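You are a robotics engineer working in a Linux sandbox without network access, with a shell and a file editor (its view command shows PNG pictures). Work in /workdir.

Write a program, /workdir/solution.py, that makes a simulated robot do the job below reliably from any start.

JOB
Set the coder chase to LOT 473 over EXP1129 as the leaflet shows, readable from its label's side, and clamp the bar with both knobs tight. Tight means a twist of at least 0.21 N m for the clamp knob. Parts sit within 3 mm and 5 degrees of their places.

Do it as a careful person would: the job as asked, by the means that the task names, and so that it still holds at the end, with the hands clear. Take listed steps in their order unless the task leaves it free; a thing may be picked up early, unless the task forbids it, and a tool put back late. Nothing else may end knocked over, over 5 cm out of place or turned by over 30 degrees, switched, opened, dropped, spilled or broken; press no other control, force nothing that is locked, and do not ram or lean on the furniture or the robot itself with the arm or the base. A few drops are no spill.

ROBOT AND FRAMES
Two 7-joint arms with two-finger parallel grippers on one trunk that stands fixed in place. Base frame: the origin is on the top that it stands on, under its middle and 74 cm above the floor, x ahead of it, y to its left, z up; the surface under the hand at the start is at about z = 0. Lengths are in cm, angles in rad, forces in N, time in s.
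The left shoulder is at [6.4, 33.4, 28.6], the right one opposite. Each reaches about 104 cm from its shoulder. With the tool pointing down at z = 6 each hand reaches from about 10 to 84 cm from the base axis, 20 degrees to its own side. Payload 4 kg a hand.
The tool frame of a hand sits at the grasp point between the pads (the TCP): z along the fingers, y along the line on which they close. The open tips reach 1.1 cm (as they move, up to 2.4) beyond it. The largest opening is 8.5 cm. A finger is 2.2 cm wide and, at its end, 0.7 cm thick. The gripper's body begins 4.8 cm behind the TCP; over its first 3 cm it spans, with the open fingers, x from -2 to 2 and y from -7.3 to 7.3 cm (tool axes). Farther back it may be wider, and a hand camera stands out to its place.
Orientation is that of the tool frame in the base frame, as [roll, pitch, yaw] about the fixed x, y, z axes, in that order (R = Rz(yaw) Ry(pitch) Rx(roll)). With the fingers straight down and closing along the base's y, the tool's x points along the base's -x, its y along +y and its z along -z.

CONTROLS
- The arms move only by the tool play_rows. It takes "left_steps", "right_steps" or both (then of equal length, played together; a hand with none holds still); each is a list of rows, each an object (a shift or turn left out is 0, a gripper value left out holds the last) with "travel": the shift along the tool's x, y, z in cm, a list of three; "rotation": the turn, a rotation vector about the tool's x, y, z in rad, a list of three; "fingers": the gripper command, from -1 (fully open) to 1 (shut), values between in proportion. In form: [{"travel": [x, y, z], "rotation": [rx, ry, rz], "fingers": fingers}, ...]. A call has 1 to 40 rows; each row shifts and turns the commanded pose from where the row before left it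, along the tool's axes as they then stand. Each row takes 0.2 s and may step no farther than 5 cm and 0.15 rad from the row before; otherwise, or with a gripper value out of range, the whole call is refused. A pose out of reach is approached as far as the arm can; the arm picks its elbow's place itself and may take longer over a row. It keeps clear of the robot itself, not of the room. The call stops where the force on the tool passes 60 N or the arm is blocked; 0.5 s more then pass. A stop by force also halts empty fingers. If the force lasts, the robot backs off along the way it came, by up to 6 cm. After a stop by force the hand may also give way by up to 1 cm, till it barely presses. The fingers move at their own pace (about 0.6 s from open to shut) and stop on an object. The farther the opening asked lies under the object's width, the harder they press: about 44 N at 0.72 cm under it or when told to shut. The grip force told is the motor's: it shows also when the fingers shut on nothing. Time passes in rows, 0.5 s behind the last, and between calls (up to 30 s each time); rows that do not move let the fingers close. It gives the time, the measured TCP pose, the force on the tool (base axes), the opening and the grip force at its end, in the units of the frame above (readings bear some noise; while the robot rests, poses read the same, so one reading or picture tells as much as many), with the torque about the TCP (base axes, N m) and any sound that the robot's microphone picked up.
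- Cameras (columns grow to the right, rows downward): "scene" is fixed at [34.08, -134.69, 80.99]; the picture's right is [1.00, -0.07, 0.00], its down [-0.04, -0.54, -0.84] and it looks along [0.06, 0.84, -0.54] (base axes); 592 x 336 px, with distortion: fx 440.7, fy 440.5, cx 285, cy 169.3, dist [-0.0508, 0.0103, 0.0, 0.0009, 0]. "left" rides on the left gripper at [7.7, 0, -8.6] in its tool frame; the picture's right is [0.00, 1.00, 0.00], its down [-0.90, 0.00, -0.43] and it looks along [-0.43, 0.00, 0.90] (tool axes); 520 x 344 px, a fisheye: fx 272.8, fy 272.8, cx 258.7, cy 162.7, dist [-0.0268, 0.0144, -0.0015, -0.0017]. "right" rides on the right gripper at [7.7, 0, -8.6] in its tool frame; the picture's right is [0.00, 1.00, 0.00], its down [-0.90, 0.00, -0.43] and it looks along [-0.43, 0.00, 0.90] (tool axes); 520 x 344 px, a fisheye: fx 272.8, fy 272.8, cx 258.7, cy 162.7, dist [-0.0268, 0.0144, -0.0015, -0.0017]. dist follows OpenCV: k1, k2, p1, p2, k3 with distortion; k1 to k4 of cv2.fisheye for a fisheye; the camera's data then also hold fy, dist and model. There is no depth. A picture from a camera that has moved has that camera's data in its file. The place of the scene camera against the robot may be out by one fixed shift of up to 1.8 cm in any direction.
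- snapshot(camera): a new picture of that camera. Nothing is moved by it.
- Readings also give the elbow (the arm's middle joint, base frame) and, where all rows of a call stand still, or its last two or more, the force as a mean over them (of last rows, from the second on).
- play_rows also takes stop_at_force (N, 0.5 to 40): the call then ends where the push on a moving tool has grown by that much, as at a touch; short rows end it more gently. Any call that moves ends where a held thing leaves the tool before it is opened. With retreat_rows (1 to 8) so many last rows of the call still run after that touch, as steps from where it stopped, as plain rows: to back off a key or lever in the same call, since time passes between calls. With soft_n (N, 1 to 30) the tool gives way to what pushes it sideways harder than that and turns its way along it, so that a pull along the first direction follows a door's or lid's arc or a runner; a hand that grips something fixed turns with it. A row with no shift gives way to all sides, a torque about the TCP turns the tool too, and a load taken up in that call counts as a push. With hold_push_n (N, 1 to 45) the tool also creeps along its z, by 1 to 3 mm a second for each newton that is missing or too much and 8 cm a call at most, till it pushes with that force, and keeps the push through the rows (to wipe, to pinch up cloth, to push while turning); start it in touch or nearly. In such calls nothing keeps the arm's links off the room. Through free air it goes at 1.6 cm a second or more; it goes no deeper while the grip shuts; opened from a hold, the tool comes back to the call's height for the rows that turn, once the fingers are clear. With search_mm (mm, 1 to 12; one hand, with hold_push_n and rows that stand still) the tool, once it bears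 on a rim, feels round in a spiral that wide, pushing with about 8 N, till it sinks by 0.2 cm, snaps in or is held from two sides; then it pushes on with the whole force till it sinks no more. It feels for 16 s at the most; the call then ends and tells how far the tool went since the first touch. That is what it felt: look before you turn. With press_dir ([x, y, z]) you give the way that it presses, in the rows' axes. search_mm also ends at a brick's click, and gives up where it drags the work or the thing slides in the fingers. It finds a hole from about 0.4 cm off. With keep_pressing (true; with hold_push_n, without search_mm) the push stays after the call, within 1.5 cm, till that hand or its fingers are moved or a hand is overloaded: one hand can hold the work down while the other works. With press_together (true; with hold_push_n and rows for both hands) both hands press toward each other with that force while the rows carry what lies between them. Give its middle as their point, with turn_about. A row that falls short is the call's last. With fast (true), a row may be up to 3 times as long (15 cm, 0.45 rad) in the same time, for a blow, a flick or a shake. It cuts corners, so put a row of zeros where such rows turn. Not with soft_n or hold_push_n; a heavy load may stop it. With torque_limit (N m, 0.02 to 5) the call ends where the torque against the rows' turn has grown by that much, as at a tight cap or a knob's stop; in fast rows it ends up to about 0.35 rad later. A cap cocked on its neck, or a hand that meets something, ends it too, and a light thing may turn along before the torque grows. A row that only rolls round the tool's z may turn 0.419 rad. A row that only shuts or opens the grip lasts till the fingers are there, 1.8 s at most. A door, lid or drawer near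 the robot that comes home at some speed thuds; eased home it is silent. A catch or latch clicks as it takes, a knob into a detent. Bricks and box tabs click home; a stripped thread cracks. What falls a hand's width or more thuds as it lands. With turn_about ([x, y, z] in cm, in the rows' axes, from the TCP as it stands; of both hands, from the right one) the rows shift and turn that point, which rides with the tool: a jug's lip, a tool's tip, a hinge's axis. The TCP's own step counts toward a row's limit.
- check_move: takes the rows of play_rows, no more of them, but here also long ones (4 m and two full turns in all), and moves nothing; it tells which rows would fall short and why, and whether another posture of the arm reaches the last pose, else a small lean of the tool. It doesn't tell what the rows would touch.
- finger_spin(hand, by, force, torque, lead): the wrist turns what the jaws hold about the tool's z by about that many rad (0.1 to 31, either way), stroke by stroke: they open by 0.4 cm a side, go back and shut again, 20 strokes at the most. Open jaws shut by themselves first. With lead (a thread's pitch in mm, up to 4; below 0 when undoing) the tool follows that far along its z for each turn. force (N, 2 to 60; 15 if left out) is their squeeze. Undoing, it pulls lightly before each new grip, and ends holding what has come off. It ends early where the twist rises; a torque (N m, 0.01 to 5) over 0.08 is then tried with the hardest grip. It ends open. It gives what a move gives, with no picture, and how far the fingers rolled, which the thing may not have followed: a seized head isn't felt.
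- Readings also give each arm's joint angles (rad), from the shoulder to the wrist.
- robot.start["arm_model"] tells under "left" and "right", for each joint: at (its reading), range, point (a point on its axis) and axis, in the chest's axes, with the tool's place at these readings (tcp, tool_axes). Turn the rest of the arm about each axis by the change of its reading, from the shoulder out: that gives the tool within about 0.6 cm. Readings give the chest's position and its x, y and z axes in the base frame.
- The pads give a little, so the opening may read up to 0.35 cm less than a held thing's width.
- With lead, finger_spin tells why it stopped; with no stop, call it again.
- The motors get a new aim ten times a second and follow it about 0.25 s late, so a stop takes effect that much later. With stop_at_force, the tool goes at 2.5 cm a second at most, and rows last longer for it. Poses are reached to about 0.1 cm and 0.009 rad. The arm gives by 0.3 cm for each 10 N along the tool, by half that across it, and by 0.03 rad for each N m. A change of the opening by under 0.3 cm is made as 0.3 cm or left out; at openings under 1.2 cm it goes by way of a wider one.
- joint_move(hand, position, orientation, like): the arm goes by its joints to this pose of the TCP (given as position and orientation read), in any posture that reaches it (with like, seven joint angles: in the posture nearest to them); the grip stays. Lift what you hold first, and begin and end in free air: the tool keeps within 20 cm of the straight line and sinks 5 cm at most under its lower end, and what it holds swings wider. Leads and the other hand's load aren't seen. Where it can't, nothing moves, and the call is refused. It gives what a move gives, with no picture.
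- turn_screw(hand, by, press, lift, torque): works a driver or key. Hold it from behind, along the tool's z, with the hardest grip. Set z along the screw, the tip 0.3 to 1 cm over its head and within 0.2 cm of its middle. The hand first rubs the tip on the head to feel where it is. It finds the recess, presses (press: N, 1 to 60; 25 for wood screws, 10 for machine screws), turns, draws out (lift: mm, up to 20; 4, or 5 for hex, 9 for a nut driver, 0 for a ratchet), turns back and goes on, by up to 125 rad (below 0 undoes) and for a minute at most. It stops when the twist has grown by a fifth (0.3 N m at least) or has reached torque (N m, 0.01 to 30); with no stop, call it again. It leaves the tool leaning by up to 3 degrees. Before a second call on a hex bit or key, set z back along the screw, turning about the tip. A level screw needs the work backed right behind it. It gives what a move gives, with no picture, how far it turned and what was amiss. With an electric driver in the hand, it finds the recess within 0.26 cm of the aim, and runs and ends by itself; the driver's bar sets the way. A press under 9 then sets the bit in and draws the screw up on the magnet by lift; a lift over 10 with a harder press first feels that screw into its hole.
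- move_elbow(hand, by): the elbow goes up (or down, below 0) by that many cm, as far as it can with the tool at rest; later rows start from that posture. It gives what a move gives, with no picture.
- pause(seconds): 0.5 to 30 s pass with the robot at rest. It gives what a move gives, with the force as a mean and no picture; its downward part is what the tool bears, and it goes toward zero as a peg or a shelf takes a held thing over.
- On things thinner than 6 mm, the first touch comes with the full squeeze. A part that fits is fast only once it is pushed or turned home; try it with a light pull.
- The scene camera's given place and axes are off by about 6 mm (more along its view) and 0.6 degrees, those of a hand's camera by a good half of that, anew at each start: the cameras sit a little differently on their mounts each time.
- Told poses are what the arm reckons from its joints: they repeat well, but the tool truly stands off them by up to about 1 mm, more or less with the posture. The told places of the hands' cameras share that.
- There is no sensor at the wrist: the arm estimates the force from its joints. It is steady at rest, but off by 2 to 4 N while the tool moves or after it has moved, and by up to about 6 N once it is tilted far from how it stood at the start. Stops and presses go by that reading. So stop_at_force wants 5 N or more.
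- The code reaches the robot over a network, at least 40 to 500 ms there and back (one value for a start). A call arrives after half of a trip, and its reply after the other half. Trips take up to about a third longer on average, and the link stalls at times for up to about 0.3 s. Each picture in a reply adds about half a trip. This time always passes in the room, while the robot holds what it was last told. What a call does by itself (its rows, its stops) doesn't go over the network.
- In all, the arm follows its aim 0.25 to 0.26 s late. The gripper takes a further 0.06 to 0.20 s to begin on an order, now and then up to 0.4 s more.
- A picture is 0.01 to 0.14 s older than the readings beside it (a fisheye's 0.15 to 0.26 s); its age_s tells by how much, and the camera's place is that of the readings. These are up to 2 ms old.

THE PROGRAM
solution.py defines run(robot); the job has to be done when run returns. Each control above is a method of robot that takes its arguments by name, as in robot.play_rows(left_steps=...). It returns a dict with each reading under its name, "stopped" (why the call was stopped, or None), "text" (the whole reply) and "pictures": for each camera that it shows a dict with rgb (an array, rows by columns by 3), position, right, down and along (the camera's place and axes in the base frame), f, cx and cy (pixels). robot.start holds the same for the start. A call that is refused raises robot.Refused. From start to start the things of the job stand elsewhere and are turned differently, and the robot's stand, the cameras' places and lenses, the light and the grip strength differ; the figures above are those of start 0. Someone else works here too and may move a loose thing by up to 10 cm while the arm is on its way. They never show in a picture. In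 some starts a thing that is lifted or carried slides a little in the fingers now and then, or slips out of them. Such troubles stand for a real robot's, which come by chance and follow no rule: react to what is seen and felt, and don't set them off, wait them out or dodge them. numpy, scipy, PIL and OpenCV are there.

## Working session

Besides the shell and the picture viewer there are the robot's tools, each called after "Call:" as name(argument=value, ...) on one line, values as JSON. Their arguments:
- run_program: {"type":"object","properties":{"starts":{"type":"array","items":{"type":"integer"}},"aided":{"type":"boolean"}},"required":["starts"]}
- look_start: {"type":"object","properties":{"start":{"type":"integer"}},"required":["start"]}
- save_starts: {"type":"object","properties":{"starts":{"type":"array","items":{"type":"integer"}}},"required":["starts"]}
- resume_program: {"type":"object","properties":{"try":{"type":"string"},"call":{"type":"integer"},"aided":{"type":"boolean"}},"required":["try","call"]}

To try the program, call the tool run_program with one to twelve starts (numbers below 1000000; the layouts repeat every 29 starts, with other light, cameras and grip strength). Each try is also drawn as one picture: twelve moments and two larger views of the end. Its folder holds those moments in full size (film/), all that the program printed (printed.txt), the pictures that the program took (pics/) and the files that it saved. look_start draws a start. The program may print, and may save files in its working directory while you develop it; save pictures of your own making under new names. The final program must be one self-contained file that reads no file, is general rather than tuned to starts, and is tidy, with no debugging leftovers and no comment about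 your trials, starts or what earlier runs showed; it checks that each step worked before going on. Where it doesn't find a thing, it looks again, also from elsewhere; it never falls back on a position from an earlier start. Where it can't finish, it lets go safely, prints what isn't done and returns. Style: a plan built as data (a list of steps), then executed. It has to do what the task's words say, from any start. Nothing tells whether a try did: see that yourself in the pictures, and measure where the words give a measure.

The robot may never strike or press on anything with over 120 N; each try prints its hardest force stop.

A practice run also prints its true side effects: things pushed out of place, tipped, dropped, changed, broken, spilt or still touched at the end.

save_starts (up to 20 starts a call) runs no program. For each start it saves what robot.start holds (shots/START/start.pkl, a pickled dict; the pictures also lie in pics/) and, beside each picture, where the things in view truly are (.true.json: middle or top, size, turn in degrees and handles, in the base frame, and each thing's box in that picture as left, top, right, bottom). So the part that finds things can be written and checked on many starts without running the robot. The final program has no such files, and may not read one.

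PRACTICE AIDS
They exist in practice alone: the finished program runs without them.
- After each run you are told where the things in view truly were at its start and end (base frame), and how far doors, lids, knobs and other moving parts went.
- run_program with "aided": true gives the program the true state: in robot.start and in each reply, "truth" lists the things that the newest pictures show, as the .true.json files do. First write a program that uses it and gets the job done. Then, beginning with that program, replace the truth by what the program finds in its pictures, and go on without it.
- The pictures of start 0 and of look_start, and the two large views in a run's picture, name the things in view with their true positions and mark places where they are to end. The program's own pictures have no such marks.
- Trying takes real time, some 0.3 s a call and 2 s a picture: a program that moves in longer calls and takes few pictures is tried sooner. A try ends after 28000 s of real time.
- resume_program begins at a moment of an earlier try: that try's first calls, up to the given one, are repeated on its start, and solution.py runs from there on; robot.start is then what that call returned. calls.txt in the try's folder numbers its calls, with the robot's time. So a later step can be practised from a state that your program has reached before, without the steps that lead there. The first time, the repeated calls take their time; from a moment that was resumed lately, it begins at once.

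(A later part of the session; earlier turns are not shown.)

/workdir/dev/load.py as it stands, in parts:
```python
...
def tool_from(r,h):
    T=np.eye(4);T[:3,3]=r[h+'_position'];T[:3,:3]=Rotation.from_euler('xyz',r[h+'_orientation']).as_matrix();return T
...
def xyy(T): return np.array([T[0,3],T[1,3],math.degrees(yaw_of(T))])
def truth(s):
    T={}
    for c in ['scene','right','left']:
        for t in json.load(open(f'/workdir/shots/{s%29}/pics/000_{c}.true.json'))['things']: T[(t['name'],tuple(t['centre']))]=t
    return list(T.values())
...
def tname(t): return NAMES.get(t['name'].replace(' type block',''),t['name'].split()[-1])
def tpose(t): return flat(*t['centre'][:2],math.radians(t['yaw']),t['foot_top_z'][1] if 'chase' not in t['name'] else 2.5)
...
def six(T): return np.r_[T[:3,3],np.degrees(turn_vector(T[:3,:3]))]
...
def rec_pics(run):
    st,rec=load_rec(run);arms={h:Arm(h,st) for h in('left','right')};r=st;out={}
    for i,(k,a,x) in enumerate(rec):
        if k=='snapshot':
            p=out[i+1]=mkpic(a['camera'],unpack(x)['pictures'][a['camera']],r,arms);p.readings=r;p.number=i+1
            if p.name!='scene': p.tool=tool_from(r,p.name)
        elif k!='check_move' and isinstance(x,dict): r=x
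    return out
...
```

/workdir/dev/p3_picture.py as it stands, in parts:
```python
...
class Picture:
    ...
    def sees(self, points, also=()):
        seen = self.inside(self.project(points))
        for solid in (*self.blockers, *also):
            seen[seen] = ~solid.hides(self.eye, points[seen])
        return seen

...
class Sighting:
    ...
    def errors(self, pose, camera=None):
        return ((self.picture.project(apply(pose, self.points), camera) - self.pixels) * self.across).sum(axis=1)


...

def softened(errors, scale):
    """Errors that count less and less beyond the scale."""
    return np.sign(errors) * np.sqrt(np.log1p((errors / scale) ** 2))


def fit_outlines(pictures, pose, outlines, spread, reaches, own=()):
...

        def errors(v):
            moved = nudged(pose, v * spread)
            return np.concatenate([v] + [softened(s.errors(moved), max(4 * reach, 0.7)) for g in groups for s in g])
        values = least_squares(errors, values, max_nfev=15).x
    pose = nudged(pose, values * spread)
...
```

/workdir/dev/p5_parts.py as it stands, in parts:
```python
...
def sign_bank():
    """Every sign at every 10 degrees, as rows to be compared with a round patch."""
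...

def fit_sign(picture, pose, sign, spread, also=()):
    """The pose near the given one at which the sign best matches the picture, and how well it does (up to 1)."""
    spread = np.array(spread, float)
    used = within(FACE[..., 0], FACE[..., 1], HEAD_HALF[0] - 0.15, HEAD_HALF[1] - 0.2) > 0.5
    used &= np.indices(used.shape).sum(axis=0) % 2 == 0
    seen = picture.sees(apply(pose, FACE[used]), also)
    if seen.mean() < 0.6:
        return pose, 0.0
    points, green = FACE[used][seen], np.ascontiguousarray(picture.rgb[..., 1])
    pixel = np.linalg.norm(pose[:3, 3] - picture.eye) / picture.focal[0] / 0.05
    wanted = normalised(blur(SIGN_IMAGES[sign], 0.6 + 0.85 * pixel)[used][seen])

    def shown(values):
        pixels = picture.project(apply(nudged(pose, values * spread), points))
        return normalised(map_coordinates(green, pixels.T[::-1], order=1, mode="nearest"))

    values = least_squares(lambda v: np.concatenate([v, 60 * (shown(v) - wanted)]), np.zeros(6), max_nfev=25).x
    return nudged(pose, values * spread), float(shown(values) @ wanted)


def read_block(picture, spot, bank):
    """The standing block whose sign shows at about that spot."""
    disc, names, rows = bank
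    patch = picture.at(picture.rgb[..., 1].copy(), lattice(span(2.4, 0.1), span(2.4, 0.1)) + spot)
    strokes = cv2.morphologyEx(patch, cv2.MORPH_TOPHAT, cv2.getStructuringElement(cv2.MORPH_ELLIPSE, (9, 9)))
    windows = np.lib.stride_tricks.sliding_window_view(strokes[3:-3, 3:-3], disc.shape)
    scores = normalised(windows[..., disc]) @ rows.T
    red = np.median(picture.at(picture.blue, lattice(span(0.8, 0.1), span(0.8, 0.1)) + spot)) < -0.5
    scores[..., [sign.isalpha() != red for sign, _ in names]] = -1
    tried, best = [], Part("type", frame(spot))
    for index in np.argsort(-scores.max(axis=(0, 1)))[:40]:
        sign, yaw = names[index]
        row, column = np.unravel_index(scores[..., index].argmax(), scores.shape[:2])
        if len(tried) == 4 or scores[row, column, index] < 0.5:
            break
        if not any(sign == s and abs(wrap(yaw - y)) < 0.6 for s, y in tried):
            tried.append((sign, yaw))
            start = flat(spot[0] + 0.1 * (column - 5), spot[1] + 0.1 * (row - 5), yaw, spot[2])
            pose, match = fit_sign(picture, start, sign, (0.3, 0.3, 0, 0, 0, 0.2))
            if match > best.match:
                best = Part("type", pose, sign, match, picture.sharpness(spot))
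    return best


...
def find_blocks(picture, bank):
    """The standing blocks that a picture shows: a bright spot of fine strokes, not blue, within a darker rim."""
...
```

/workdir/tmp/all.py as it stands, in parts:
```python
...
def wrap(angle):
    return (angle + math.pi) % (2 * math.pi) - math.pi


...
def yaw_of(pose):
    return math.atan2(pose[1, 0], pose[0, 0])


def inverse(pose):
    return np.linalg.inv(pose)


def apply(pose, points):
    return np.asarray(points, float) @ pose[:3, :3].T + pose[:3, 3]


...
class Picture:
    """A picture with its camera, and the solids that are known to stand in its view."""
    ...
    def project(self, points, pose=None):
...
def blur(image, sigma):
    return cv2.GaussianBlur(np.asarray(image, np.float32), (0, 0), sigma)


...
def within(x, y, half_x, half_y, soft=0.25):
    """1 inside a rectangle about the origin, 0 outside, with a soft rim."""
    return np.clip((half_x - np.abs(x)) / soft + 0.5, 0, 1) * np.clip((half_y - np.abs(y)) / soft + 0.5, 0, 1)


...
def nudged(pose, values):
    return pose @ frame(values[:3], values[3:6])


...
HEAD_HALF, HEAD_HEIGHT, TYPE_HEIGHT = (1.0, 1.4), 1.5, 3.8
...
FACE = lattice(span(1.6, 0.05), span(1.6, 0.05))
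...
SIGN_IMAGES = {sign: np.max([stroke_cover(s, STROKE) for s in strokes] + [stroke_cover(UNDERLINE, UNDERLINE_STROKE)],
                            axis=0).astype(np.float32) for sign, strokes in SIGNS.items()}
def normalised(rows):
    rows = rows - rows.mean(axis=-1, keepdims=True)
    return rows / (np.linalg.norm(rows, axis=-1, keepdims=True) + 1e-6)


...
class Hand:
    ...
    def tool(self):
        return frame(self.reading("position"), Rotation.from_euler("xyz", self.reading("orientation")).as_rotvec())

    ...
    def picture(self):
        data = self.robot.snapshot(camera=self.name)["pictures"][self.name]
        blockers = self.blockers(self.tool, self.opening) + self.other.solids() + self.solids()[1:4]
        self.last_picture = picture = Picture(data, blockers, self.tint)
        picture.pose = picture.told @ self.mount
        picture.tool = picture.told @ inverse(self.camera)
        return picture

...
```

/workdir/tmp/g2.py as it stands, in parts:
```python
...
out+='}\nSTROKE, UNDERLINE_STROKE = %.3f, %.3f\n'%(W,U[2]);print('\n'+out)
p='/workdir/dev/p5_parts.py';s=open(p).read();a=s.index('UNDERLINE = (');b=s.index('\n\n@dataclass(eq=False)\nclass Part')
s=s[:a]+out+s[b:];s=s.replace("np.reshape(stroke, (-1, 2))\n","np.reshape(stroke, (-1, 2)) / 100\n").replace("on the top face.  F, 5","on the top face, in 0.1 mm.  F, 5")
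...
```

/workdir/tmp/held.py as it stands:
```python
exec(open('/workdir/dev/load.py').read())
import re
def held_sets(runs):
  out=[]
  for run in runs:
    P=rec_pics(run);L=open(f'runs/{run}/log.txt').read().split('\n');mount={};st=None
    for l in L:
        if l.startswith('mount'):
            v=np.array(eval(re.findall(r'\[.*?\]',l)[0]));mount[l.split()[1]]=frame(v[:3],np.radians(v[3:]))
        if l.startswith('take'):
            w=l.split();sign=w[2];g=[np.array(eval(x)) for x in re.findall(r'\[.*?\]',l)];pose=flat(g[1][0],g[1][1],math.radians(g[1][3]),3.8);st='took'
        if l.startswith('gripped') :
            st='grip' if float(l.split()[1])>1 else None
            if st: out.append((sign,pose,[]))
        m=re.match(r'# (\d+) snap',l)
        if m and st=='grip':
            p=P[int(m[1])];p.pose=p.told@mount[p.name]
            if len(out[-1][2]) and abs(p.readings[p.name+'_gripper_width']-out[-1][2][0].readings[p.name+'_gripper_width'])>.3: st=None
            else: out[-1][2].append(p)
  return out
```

View /workdir/tmp/v.png

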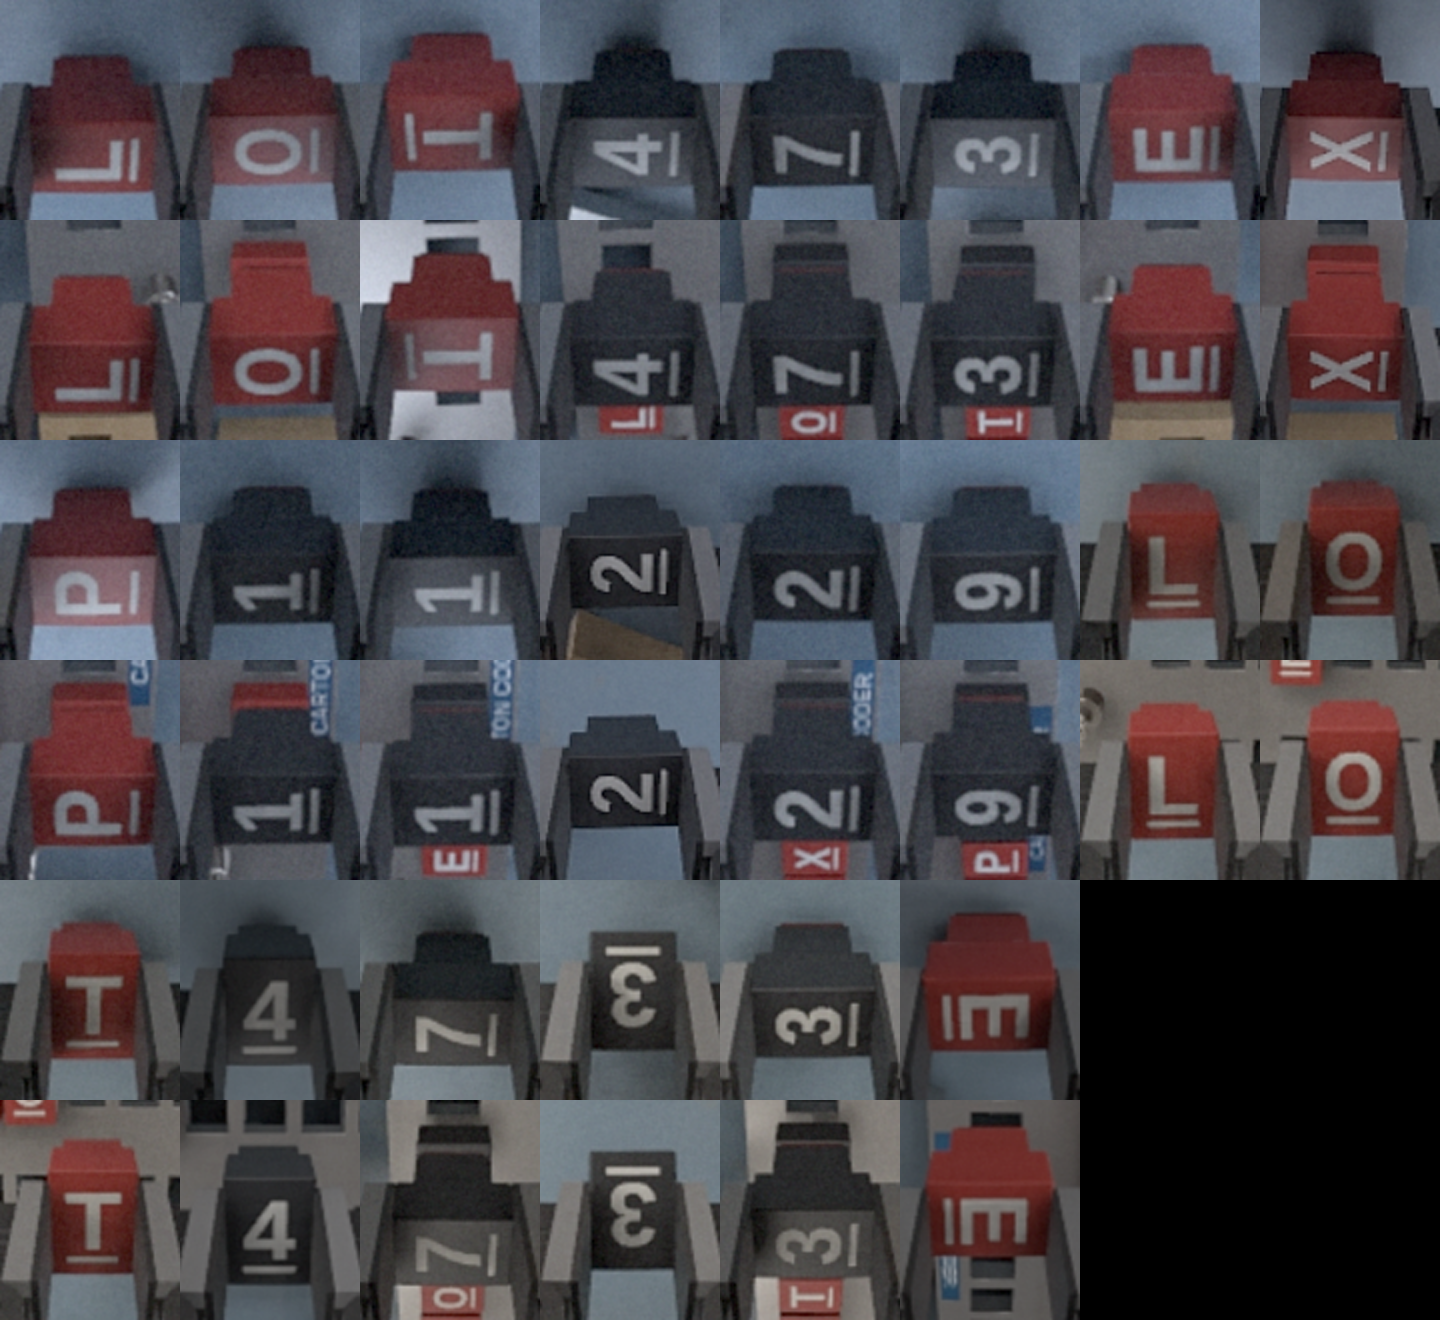

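```bash
cd /workdir; cat > tmp/a.py <<'E'
exec(open('/workdir/tmp/held.py').read())
S=held_sets(['012_start20','012_start24'])
ON=(within(FACE[...,0],FACE[...,1],HEAD_HALF[0]-.15,HEAD_HALF[1]-.2)>.5)&(np.indices(FACE.shape[:2]).sum(0)%2==0)
def green_at(p,pts): return map_coordinates(p.rgb[...,1],np.moveaxis(p.project(pts),-1,0)[::-1],order=1,mode='nearest')
def fit_face(p,pose,look,spread,starts=(np.zeros(6),),w=60):
    pts=FACE[ON];x,y=pts[:,:2].T
    shade=np.linalg.qr(np.array([x**0,x,y,x*x,x*y,y*y,x**3,y**3,x*x*y,x*y*y]).T)[0]
    def plain(v): return v-shade@(shade.T@v)
    look=plain(look)
    strokes=np.linalg.qr(plain(np.array([look,look*x,look*y]).T))[0]
    def rest(v):
        s=normalised(plain(green_at(p,apply(nudged(pose,v*spread),pts))))
        return s-strokes@(strokes.T@s)
    v0=min(starts,key=lambda v:(rest(v)**2).sum())
    v=least_squares(lambda v:np.r_[v,w*rest(v)],v0+1e-3,max_nfev=30,diff_step=None).x
    m=lambda v:math.sqrt(1-(rest(v)**2).sum())
    return nudged(pose,v*spread),m(v),m(v*0)
for sign,pose,ps in S:
    p=ps[0];pixel=np.linalg.norm(pose[:3,3]-p.eye)/p.focal[0]/.05
    tmpl=blur(SIGN_IMAGES[sign],.6+.85*pixel)[ON]
    q,match,_=fit_face(p,pose,tmpl,np.array([.3,.3,0,0,0,.1]))
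    held=inverse(p.tool)@q
    look=green_at(p,apply(q,FACE[ON]))
    print(sign,'grip',six(inverse(pose)@q)[[0,1,5]],round(match,3),held[:3,3])
    across=np.abs(held[1,:3])
    for p in ps[1:]:
        base=p.tool@held
        spread=np.r_[.2-.18*across[:2],.5,.005+.08*across]
        starts=[np.array([0,0,z,0,0,0]) for z in np.arange(-3,1,.3)]
        for nm,lk in(('look',look),('tmpl',tmpl)):
            q,match,m0=fit_face(p,base,lk,spread,starts,100 if nm=='look' else 60)
            d=inverse(base)@q
            print('    ',nm,six(d),'tip',apply(d,(0,0,-3.8))[:2],round(match,3),round(m0,3),end='')
        print()
E
python3 tmp/a.py
```

```text
L grip [-0.07 -0.   -0.08] 0.969 [-0.38 -0.04  1.18]
     look [-0.02  0.03  0.1  -0.    0.05 -0.01] tip [-0.02  0.03] 0.948 0.67     tmpl [-0.01  0.02  0.11  0.08  0.64 -0.01] tip [-0.05  0.02] 0.925 0.687
O grip [0.03 0.08 0.01] 0.97 [-0.21 -0.13  1.22]
     look [ 0.   -0.02  0.16 -0.03 -0.03 -0.01] tip [ 0.01 -0.02] 0.918 0.54     tmpl [-0.   -0.03  0.15  0.   -0.6  -0.  ] tip [ 0.04 -0.03] 0.934 0.606
T grip [ 0.04 -0.14 -0.02] 0.955 [ 0.15 -0.11  1.2 ]
     look [-0.01  0.01 -0.16  0.01 -0.   -0.01] tip [-0.01  0.01] 0.865 0.58     tmpl [-0.01  0.01 -0.15  0.01 -0.04  0.  ] tip [-0.01  0.01] 0.878 0.649
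4 grip [-0.01  0.1  -0.  ] 0.915 [-0.27 -0.12  1.21]
     look [-0.   -0.03  0.15  0.01 -0.07 -0.03] tip [ 0.   -0.03] 0.922 0.545     tmpl [0.   0.   0.15 0.   0.   0.  ] tip [-0.  0.] 0.828 0.609
7 grip [-0.02  0.03 -0.14] 0.966 [-0.27 -0.01  1.18]
     look [ 0.    0.03  0.12 -0.    0.03 -0.05] tip [-0.    0.03] 0.911 0.616     tmpl [0.   0.03 0.12 0.01 0.26 0.  ] tip [-0.02  0.03] 0.9 0.655
3 grip [-0.05  0.14 -0.02] 0.933 [-0.38 -0.09  1.3 ]
     look [-0.   -0.    0.03 -0.   -0.02  0.01] tip [ 0. -0.] 0.984 0.963     tmpl [-0.01 -0.    0.05 -0.   -0.15 -0.02] tip [-0. -0.] 0.958 0.903
E grip [-0.    0.09 -0.09] 0.968 [-0.21 -0.11  1.21]
     look [ 0.01 -0.03  0.   -0.   -0.03 -0.01] tip [ 0.01 -0.03] 0.948 0.827     tmpl [ 0.01 -0.02  0.   -0.   -0.11 -0.  ] tip [ 0.02 -0.02] 0.921 0.834
X grip [-0.02 -0.   -1.16] 0.932 [-0.27 -0.    1.25]
     look [ 0.   -0.04  0.06  0.01  0.07 -0.01] tip [-0.   -0.04] 0.956 0.749     tmpl [ 0.   -0.02  0.07 -0.06 -0.89 -0.05] tip [ 0.06 -0.02] 0.869 0.75
     look [ 0.   -0.02  0.06  0.    0.07  0.  ] tip [-0.   -0.02] 0.967 0.832     tmpl [ 0.   -0.02  0.07  0.   -0.4  -0.08] tip [ 0.03 -0.02] 0.908 0.816
P grip [ 0.01  0.11 -0.09] 0.957 [-0.22 -0.14  1.19]
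     look [ 0.   -0.01  0.12 -0.   -0.42 -0.  ] tip [ 0.03 -0.01] 0.973 0.78     tmpl [ 0.01 -0.01  0.12 -0.01 -0.15 -0.01] tip [ 0.02 -0.01] 0.953 0.806
1 grip [-0.04  0.12  0.01] 0.961 [-0.27 -0.1   1.21]
     look [-0.    0.    0.03  0.    0.01  0.01] tip [-0.  0.] 0.987 0.975     tmpl [-0.    0.    0.02  0.01  0.26 -0.02] tip [-0.02  0.  ] 0.961 0.95
1 grip [-0.04  0.06 -0.04] 0.552 [-0.29  0.08  1.22]
     look [ 0.   -0.03  0.06 -0.   -0.04  0.04] tip [ 0.   -0.03] 0.944 0.82     tmpl [ 0.02  0.02  0.11  0.   -0.29 -0.  ] tip [0.04 0.02] 0.741 0.612
2 grip [-0.04 -0.13  0.18] 0.936 [0.05 0.08 1.55]
     look [-0.02  0.    0.07  0.   -0.43 -0.01] tip [0.01 0.  ] 0.994 0.915     tmpl [ 0.01  0.    0.12 -0.07 -1.47 -0.  ] tip [ 0.11 -0.  ] 0.933 0.892
2 grip [-0.07  0.08 -0.42] 0.966 [-0.31 -0.09  1.27]
     look [ 0.01 -0.   -0.04 -0.01 -0.03  0.01] tip [ 0.01 -0.  ] 0.993 0.961     tmpl [ 0.01 -0.   -0.04  0.    0.   -0.04] tip [ 0.01 -0.  ] 0.964 0.942
9 grip [-0.04  0.12  0.09] 0.964 [-0.35 -0.08  1.25]
     look [-0.01  0.   -0.18  0.   -2.4  -0.01] tip [0.15 0.  ] 0.969 0.615     tmpl [-0.    0.   -0.17  0.   -1.53  0.  ] tip [0.1 0. ] 0.949 0.657
L grip [ 0.13 -0.    0.27] 0.942 [0.11 0.08 1.62]
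     look [-0.01 -0.01  0.27  1.07 -0.   -0.  ] tip [-0.01  0.06] 0.98 0.534     tmpl [-0.   -0.    0.28  1.1  -0.   -0.  ] tip [-0.    0.07] 0.936 0.559
     look [-0.01 -0.02  0.18  0.55  0.    0.  ] tip [-0.01  0.02] 0.984 0.619     tmpl [-0.   -0.03  0.16  1.17 -0.01 -0.  ] tip [-0.    0.04] 0.956 0.648
O grip [0.09 0.06 0.07] 0.955 [0.16 0.07 1.6 ]
     look [-0.01 -0.02  0.07  1.22  0.    0.  ] tip [-0.01  0.06] 0.984 0.868     tmpl [-0.01 -0.05  0.01  1.81  0.01  0.01] tip [-0.01  0.07] 0.963 0.876
T grip [ 0.08 -0.01  0.42] 0.96 [0.13 0.07 1.53]
     look [-0.01 -0.02 -0.12  0.43  0.    0.  ] tip [-0.01  0.01] 0.928 0.858     tmpl [-0.02 -0.   -0.08  1.57 -0.    0.01] tip [-0.02  0.1 ] 0.946 0.887
4 grip [ 0.12 -0.01 -0.03] 0.918 [0.11 0.04 1.58]
     look [ 0.03  0.01 -0.08  0.25  0.02 -0.  ] tip [0.03 0.03] 0.961 0.783     tmpl [ 0.02 -0.   -0.1   1.51 -0.    0.02] tip [0.02 0.1 ] 0.888 0.771
7 grip [-0.08  0.03  0.02] 0.959 [-0.39 -0.04  1.22]
     look [ 0.02 -0.01 -0.03 -0.    0.13 -0.01] tip [ 0.01 -0.01] 0.885 0.791     tmpl [ 0.02 -0.01 -0.03 -0.   -0.46  0.02] tip [ 0.05 -0.01] 0.885 0.816
3 grip [-0.07  0.01  0.51] 0.945 [0.43 0.07 1.78]
     look [-0.   -0.01 -0.    0.23  0.   -0.01] tip [-0.    0.01] 0.991 0.986     tmpl [-0.   -0.01 -0.01 -0.    0.    0.  ] tip [-0.   -0.01] 0.949 0.946
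3 grip [0.03 0.03 0.51] 0.954 [-0.25  0.02  1.21]
     look [ 0.03 -0.01 -0.12 -0.01  0.17 -0.  ] tip [ 0.02 -0.01] 0.948 0.655     tmpl [ 0.03 -0.01 -0.11 -0.01 -0.13 -0.  ] tip [ 0.04 -0.01] 0.923 0.683
     look [ 0.04 -0.02 -0.16  0.01 -0.01 -0.01] tip [ 0.04 -0.02] 0.916 0.45     tmpl [ 0.03 -0.01 -0.16 -0.   -0.05  0.  ] tip [ 0.04 -0.01] 0.881 0.493
     look [ 0.01 -0.   -0.18 -0.    0.   -0.  ] tip [ 0.01 -0.  ] 0.979 0.582     tmpl [ 0.   -0.   -0.18  0.    0.04 -0.  ] tip [ 0. -0.] 0.938 0.601
E grip [-0.01  0.09  0.34] 0.953 [0.26 0.05 1.25]
     look [-0.    0.02 -0.64 -0.   -1.58 -0.02] tip [0.1  0.02] 0.958 0.296     tmpl [ 0.    0.02 -0.66 -0.   -1.39 -0.07] tip [0.1  0.02] 0.951 0.323
```

```bash
cd /workdir; python3 - <<'E'
s=open('dev/load.py').read()
s=s.replace("if p.name!='scene': p.tool=tool_from(r,p.name)","if p.name!='scene': p.tool=p.told@inverse(Picture(st['pictures'][p.name],[]).told)@tool_from(st,p.name)")
open('dev/load.py','w').write(s)
s=open('tmp/a.py').read()
s=s.replace("order=1,mode='nearest')","float,order=1,mode='nearest')").replace("v=least_squares(lambda v:np.r_[v,w*rest(v)],v0+1e-3,max_nfev=30,diff_step=None).x","v=least_squares(lambda v:np.r_[v-10,w*rest(v-10)],v0+10,max_nfev=30,diff_step=.002).x-10")
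open('tmp/a.py','w').write(s)
E
python3 tmp/a.py
```

```text
L grip [-0.07 -0.   -0.75] 0.97 [-0.4  -0.03  1.14]
     look [ 0.03  0.    0.02 -0.09  0.71  0.02] tip [-0.01 -0.01] 0.983 0.98     tmpl [-0.   -0.01 -0.03  0.02  3.18 -0.08] tip [-0.21 -0.01] 0.966 0.957
O grip [0.03 0.08 1.15] 0.971 [-0.18 -0.03  1.18]
     look [ 0.01 -0.    0.01  0.05  0.46 -0.2 ] tip [-0.02  0.  ] 0.986 0.985     tmpl [ 0.01  0.    0.01 -0.14 -0.36 -0.07] tip [ 0.03 -0.01] 0.976 0.976
T grip [ 0.05 -0.14  0.68] 0.957 [ 0.23 -0.03  1.2 ]
     look [-0.03 -0.    0.05  0.15  0.67 -0.32] tip [-0.08  0.01] 0.983 0.982     tmpl [ 0.   -0.01  0.    0.18  0.02 -0.17] tip [-0.  0.] 0.964 0.962
4 grip [-0.01  0.11 -1.08] 0.919 [-0.25 -0.04  1.17]
     look [ 0.01  0.    0.01 -0.15  1.62  0.06] tip [-0.1  -0.01] 0.987 0.984     tmpl [ 0.   -0.    0.   -0.    0.01 -0.  ] tip [ 0. -0.] 0.927 0.927
7 grip [-0.02  0.03 -0.54] 0.966 [-0.24 -0.04  1.16]
     look [ 0.   -0.    0.   -0.06  0.73  0.18] tip [-0.04 -0.01] 0.991 0.99     tmpl [ 0. -0.  0. -0.  0. -0.] tip [ 0. -0.] 0.969 0.969
3 grip [-0.08  0.16 -1.15] 0.958 [-0.38 -0.04  1.32]
     look [ 0.01  0.    0.01  0.34  1.45 -0.19] tip [-0.08  0.02] 0.989 0.987     tmpl [ 0.04  0.    0.05 -0.27 -0.08 -0.06] tip [ 0.04 -0.02] 0.963 0.962
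E grip [-0.    0.1  -0.74] 0.969 [-0.12 -0.02  1.21]
     look [ 0.01 -0.    0.01  0.09  0.29  0.04] tip [-0.01  0.01] 0.989 0.988     tmpl [-0.01 -0.   -0.01  0.01  0.2   0.08] tip [-0.02  0.  ] 0.966 0.966
X grip [-0.02 -0.   -2.28] 0.937 [-0.26  0.02  1.28]
     look [ 0.02 -0.    0.02  0.37  1.17 -0.21] tip [-0.06  0.02] 0.989 0.987     tmpl [ 0.04 -0.    0.04  0.27 -0.79 -0.25] tip [0.09 0.02] 0.943 0.943
     look [ 0.02 -0.    0.02  0.39  1.05 -0.1 ] tip [-0.05  0.03] 0.989 0.987     tmpl [ 0.03 -0.    0.04  0.34 -0.93 -0.22] tip [0.1  0.02] 0.944 0.943
P grip [ 0.01  0.12 -0.52] 0.959 [-0.23 -0.04  1.2 ]
     look [ 0.02 -0.    0.02 -0.11  0.44 -0.05] tip [-0.01 -0.01] 0.981 0.98     tmpl [ 0.01 -0.01  0.01 -0.16  0.41  0.06] tip [-0.02 -0.02] 0.968 0.967
1 grip [-0.04  0.13  0.12] 0.961 [-0.2  -0.03  1.2 ]
     look [ 0.01 -0.    0.02 -0.06  0.4  -0.02] tip [-0.01 -0.  ] 0.987 0.987     tmpl [ 0.    0.    0.   -0.    0.01 -0.  ] tip [0. 0.] 0.963 0.963
1 grip [-0.04  0.24 -0.41] 0.955 [-0.27 -0.02  1.22]
     look [0.01 0.   0.01 0.14 1.19 0.16] tip [-0.07  0.01] 0.987 0.985     tmpl [0.03 0.   0.03 0.14 0.65 0.12] tip [-0.01  0.01] 0.961 0.96
2 grip [-0.03 -0.13  0.98] 0.936 [0.06 0.03 1.54]
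     look [-0.   -0.   -0.01  0.01  0.47 -0.09] tip [-0.03  0.  ] 0.996 0.996     tmpl [ 0.02 -0.    0.04  0.26 -1.68 -0.11] tip [0.13 0.02] 0.94 0.939
2 grip [-0.07  0.08 -1.26] 0.968 [-0.19 -0.03  1.27]
     look [ 0.01 -0.    0.01  0.03  0.1   0.1 ] tip [-0.  0.] 0.994 0.994     tmpl [ 0.01 -0.    0.02  0.14  0.37 -0.02] tip [-0.01  0.01] 0.968 0.968
9 grip [-0.04  0.12  1.07] 0.966 [-0.23 -0.03  1.26]
     look [-0.04  0.   -0.19  0.16 -4.88 -0.86] tip [0.29 0.01] 0.984 0.679     tmpl [ 0.04  0.   -0.1   0.12 -5.54 -0.48] tip [0.41 0.01] 0.963 0.713
L grip [ 0.13 -0.    1.05] 0.943 [-0.01  0.06  1.62]
     look [-0.    0.03  0.06  1.09 -0.03  0.11] tip [0.  0.1] 0.987 0.986     tmpl [ 0.    0.1   0.25  5.04  0.4  -0.16] tip [-0.03  0.44] 0.965 0.957
     look [-0.   -0.   -0.    0.44 -0.23  0.18] tip [0.01 0.03] 0.988 0.987     tmpl [-0.    0.09  0.21  4.11  0.21 -0.1 ] tip [-0.01  0.36] 0.966 0.96
O grip [0.09 0.06 0.68] 0.955 [0.09 0.03 1.63]
     look [-0.    0.02  0.03  0.53 -0.17 -0.04] tip [0.01 0.05] 0.99 0.989     tmpl [ 0.   -0.   -0.01  0.93  0.13  0.01] tip [-0.01  0.06] 0.969 0.968
T grip [ 0.08 -0.01  1.03] 0.961 [0.03 0.04 1.55]
     look [-0.01  0.09 -0.03  1.68 -0.4   0.28] tip [0.02 0.2 ] 0.986 0.69     tmpl [-0.01  0.09 -0.02  3.41 -0.12  0.07] tip [-0.    0.31] 0.967 0.764
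4 grip [ 0.13 -0.    0.69] 0.918 [0.17 0.13 1.58]
     look [-0.01  0.02  0.02  0.43 -0.33  0.01] tip [0.01 0.05] 0.991 0.985     tmpl [-0.01  0.03  0.09  3.66  0.15 -0.01] tip [-0.02  0.28] 0.927 0.914
7 grip [-0.07  0.03 -0.18] 0.959 [-0.47  0.02  1.25]
     look [ 0.   -0.    0.01  0.18 -0.53  0.04] tip [0.04 0.01] 0.992 0.992     tmpl [ 0.01  0.    0.02  0.02 -1.2   0.03] tip [0.09 0.  ] 0.95 0.949
3 grip [-0.07  0.01  1.48] 0.946 [0.38 0.03 1.82]
     look [ 0.   -0.    0.05  3.46  0.25 -0.03] tip [-0.01  0.23] 0.993 0.992     tmpl [-0.   -0.01 -0.11  1.85 -0.13  0.  ] tip [0.01 0.11] 0.955 0.951
3 grip [0.03 0.03 1.58] 0.956 [-0.21  0.03  1.26]
     look [ 0.01  0.    0.02  0.12 -0.75 -0.06] tip [0.06 0.01] 0.986 0.986     tmpl [ 0.03  0.    0.04  0.21 -1.01  0.04] tip [0.1  0.02] 0.947 0.946
     look [ 0.01  0.    0.02  0.16 -0.24 -0.2 ] tip [0.03 0.01] 0.986 0.986     tmpl [ 0.  0.  0. -0.  0. -0.] tip [-0.  0.] 0.946 0.946
     look [ 0.01  0.    0.02  0.11 -0.49 -0.09] tip [0.04 0.01] 0.987 0.986     tmpl [ 0.03  0.    0.04  0.11 -1.    0.02] tip [0.1  0.01] 0.945 0.944
E grip [-0.01  0.09  0.78] 0.953 [0.33 0.13 1.22]
     look [-0.05 -0.   -0.51  0.68 -4.55 -0.26] tip [0.25 0.04] 0.983 0.347     tmpl [ 0.06 -0.01 -0.69  0.08 -3.88 -0.1 ] tip [ 0.32 -0.01] 0.968 0.346
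```

```bash
cd /workdir; tail -5 runs/012_start20/calls.txt | cut -c1-200; grep -n "^# " runs/012_start20/log.txt | tail -3; head -3 runs/012_start20/calls.txt | cut -c1-200; ls -la runs/012_start20 | head -20; du -sh runs; df -h /workdir | tail -1
```

```text
358 503.8 s check_move
359 505.4 s play_rows
360 505.5 s check_move
361 507.7 s play_rows
362 507.8 s snapshot
265:# 355 play_rows {'stop_at_force': 8.0} None 501.9
268:# 357 snap right
269:# 362 snap right
1 0.1 s check_move
2 1.7 s play_rows
3 1.8 s check_move
total 22148
drwxr-xr-x  4 agent agent     4096 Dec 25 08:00 .
drwxr-xr-x 17 agent agent     4096 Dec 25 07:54 ..
-rw-r--r--  1 agent agent     7851 Jan  1  1970 calls.txt
drwxr-xr-x  2 agent agent     4096 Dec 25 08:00 film
-rw-r--r--  1 agent agent  1246422 Jan  1  1970 film.png
-rw-r--r--  1 agent agent    14014 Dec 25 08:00 log.txt
drwxr-xr-x  2 agent agent     4096 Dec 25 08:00 pics
-rw-r--r--  1 agent agent       77 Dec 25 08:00 printed.txt
-rw-r--r--  1 agent agent 21305000 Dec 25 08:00 rec.pkl
-rw-r--r--  1 agent agent    74301 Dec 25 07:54 solution.py
311M	runs
/dev/vda        252G  2.2G   79G   3% /
```

```bash
cd /workdir; python3 - <<'E'
import re
p='dev/p3_picture.py';s=open(p).read()
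s=s.replace('''def softened(errors, scale):''','''def refine(errors, start):
    """The values near the start that make the errors least; one unit of each is about as far as it may be off."""
    return least_squares(lambda v: np.concatenate([v - 10, errors(v - 10)]), start + 10, diff_step=0.002,
                         max_nfev=25).x - 10


def softened(errors, scale):''')
s=s.replace('''        def errors(v):
            moved = nudged(pose, v * spread)
            return np.concatenate([v] + [softened(s.errors(moved), max(4 * reach, 0.7)) for g in groups for s in g])
        values = least_squares(errors, values, max_nfev=15).x''','''        def errors(v):
            moved = nudged(pose, v * spread)
            return np.concatenate([v] + [softened(s.errors(moved), max(4 * reach, 0.7)) for g in groups for s in g])
        values = least_squares(errors, values, max_nfev=15).x''')
open(p,'w').write(s)
p='dev/p5_parts.py';s=open(p).read()
a=s.index('def fit_sign(');b=s.index('def read_block(')
s=s[:a]+'''def face_look(picture, pose):
    """The picture's values at the points of FACE."""
    pixels = np.moveaxis(picture.project(apply(pose, FACE)), -1, 0)
    return map_coordinates(picture.rgb[..., 1], pixels[::-1], float, order=1, mode="nearest")


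def fit_sign(picture, pose, sign, spread, also=(), look=None, starts=((0, 0, 0),)):
    """The pose near the given one at which the sign best matches the picture, and how well it does (up to 1).

    Gloss and shadows on the face don't count.  look is the same face from an earlier picture, if there is one.
    """
    spread = np.array(spread, float)
    used = within(FACE[..., 0], FACE[..., 1], HEAD_HALF[0] - 0.15, HEAD_HALF[1] - 0.2) > 0.5
    used &= np.indices(used.shape).sum(axis=0) % 2 == 0
    seen = picture.sees(apply(pose, FACE[used]), also)
    if seen.mean() < 0.6:
        return pose, 0.0
    if look is None:
        look = blur(SIGN_IMAGES[sign], 0.6 + 17 * np.linalg.norm(pose[:3, 3] - picture.eye) / picture.focal[0])
    points, look = FACE[used][seen], look[used][seen]
    x, y = points[:, :2].T
    shades = [x ** i * y ** j for i in range(4) for j in range(4 - i)]
    basis = np.linalg.qr(np.array(shades + [look, look * x, look * y]).T)[0]
    shading, strokes = basis[:, :len(shades)], basis[:, len(shades):]

    def unexplained(values):
        pixels = picture.project(apply(nudged(pose, values * spread), points))
        shown = map_coordinates(picture.rgb[..., 1], pixels.T[::-1], float, order=1, mode="nearest")
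        shown = normalised(shown - shading @ (shown @ shading))
        return shown - strokes @ (shown @ strokes) * (shown @ look > 0)

    values = min((np.r_[start / (spread[:3] + 1e-9), 0, 0, 0] for start in starts),
                 key=lambda v: np.linalg.norm(unexplained(v)))
    if spread.any():
        values = refine(lambda v: 70 * unexplained(v), values)
    return nudged(pose, values * spread), math.sqrt(max(1 - np.linalg.norm(unexplained(values)) ** 2, 0))


'''+s[b:]
open(p,'w').write(s)
E
cat > tmp/a.py <<'E'
exec(open('/workdir/dev/load.py').read())
bank=sign_bank()
for run,n in(('012_start20',20),('012_start24',24)):
    P=rec_pics(run);T=[(tname(t),tpose(t)) for t in truth(n) if 'type' in t['name']]
    t0=time.time();good=[];bad=[]
    for k in [k for k in P if P[k].name!='scene'][6:16]:
        p=P[k]
        for b in find_blocks(p,bank):
            m=[(s,q) for s,q in T if np.linalg.norm((q-b.pose)[:2,3])<1.2]
            if m and m[0][0]==b.sign and abs(wrap(yaw_of(m[0][1])-yaw_of(b.pose)))<.25: good.append((round(b.match,2),round(b.sharpness)))
            else: bad.append((k,b.sign,xyy(b.pose).round(1).tolist(),round(b.match,3),round(b.sharpness,1),m and m[0][0]))
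    print(time.time()-t0,sorted(good)[:14],len(good));print(*bad,sep='\n')
E
python3 tmp/a.py
```

```text
22.754120588302612 [(0.88, 6), (0.9, 5), (0.91, 9), (0.92, 5), (0.92, 6), (0.93, 5), (0.93, 26), (0.94, 8), (0.94, 12), (0.95, 6), (0.95, 8), (0.96, 5), (0.96, 6), (0.96, 6)] 36
(24, '8', [16.9, -12.2, -47.1], 0.942, np.float64(5.5), [])
(24, 'F', [18.8, -5.3, -45.3], 0.966, np.float64(5.0), [])
(24, '5', [52.2, -38.5, -42.9], 0.94, np.float64(6.3), [])
(27, '5', [51.6, -37.8, -43.6], 0.965, np.float64(8.6), [])
(32, '8', [17.5, -12.4, -46.1], 0.896, np.float64(8.3), [])
(32, 'F', [19.3, -5.8, -45.6], 0.95, np.float64(9.0), [])
(37, '5', [52.2, -38.5, -43.6], 0.943, np.float64(6.3), [])
(37, 'F', [18.5, -5.1, -45.5], 0.954, np.float64(5.1), [])
(40, '8', [16.4, -12.0, -45.4], 0.881, np.float64(4.8), [])
(40, '5', [52.0, -38.3, -43.2], 0.952, np.float64(6.8), [])
21.09448504447937 [(0.86, 5), (0.92, 5), (0.92, 5), (0.92, 6), (0.93, 5), (0.93, 6), (0.95, 5), (0.95, 7), (0.95, 7), (0.95, 10), (0.96, 6), (0.96, 6), (0.96, 7), (0.96, 7)] 41
(25, '8', [18.7, 24.1, -91.4], 0.908, np.float64(5.0), [])
(25, 'F', [24.9, 27.5, -89.6], 0.942, np.float64(4.5), [])
(25, '5', [24.7, -18.9, -89.2], 0.949, np.float64(7.0), [])
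(28, '5', [24.3, -18.2, -89.6], 0.953, np.float64(7.9), [])
(34, '8', [18.3, 23.7, -91.4], 0.955, np.float64(8.9), [])
(34, 'F', [24.6, 27.2, -90.6], 0.966, np.float64(9.0), [])
(39, '5', [24.9, -18.9, -89.3], 0.947, np.float64(6.4), [])
(42, '8', [18.7, 24.5, -92.1], 0.936, np.float64(7.0), [])
(42, 'F', [24.9, 28.0, -91.1], 0.971, np.float64(5.4), [])
(46, '5', [24.5, -18.8, -89.1], 0.94, np.float64(5.7), [])
```

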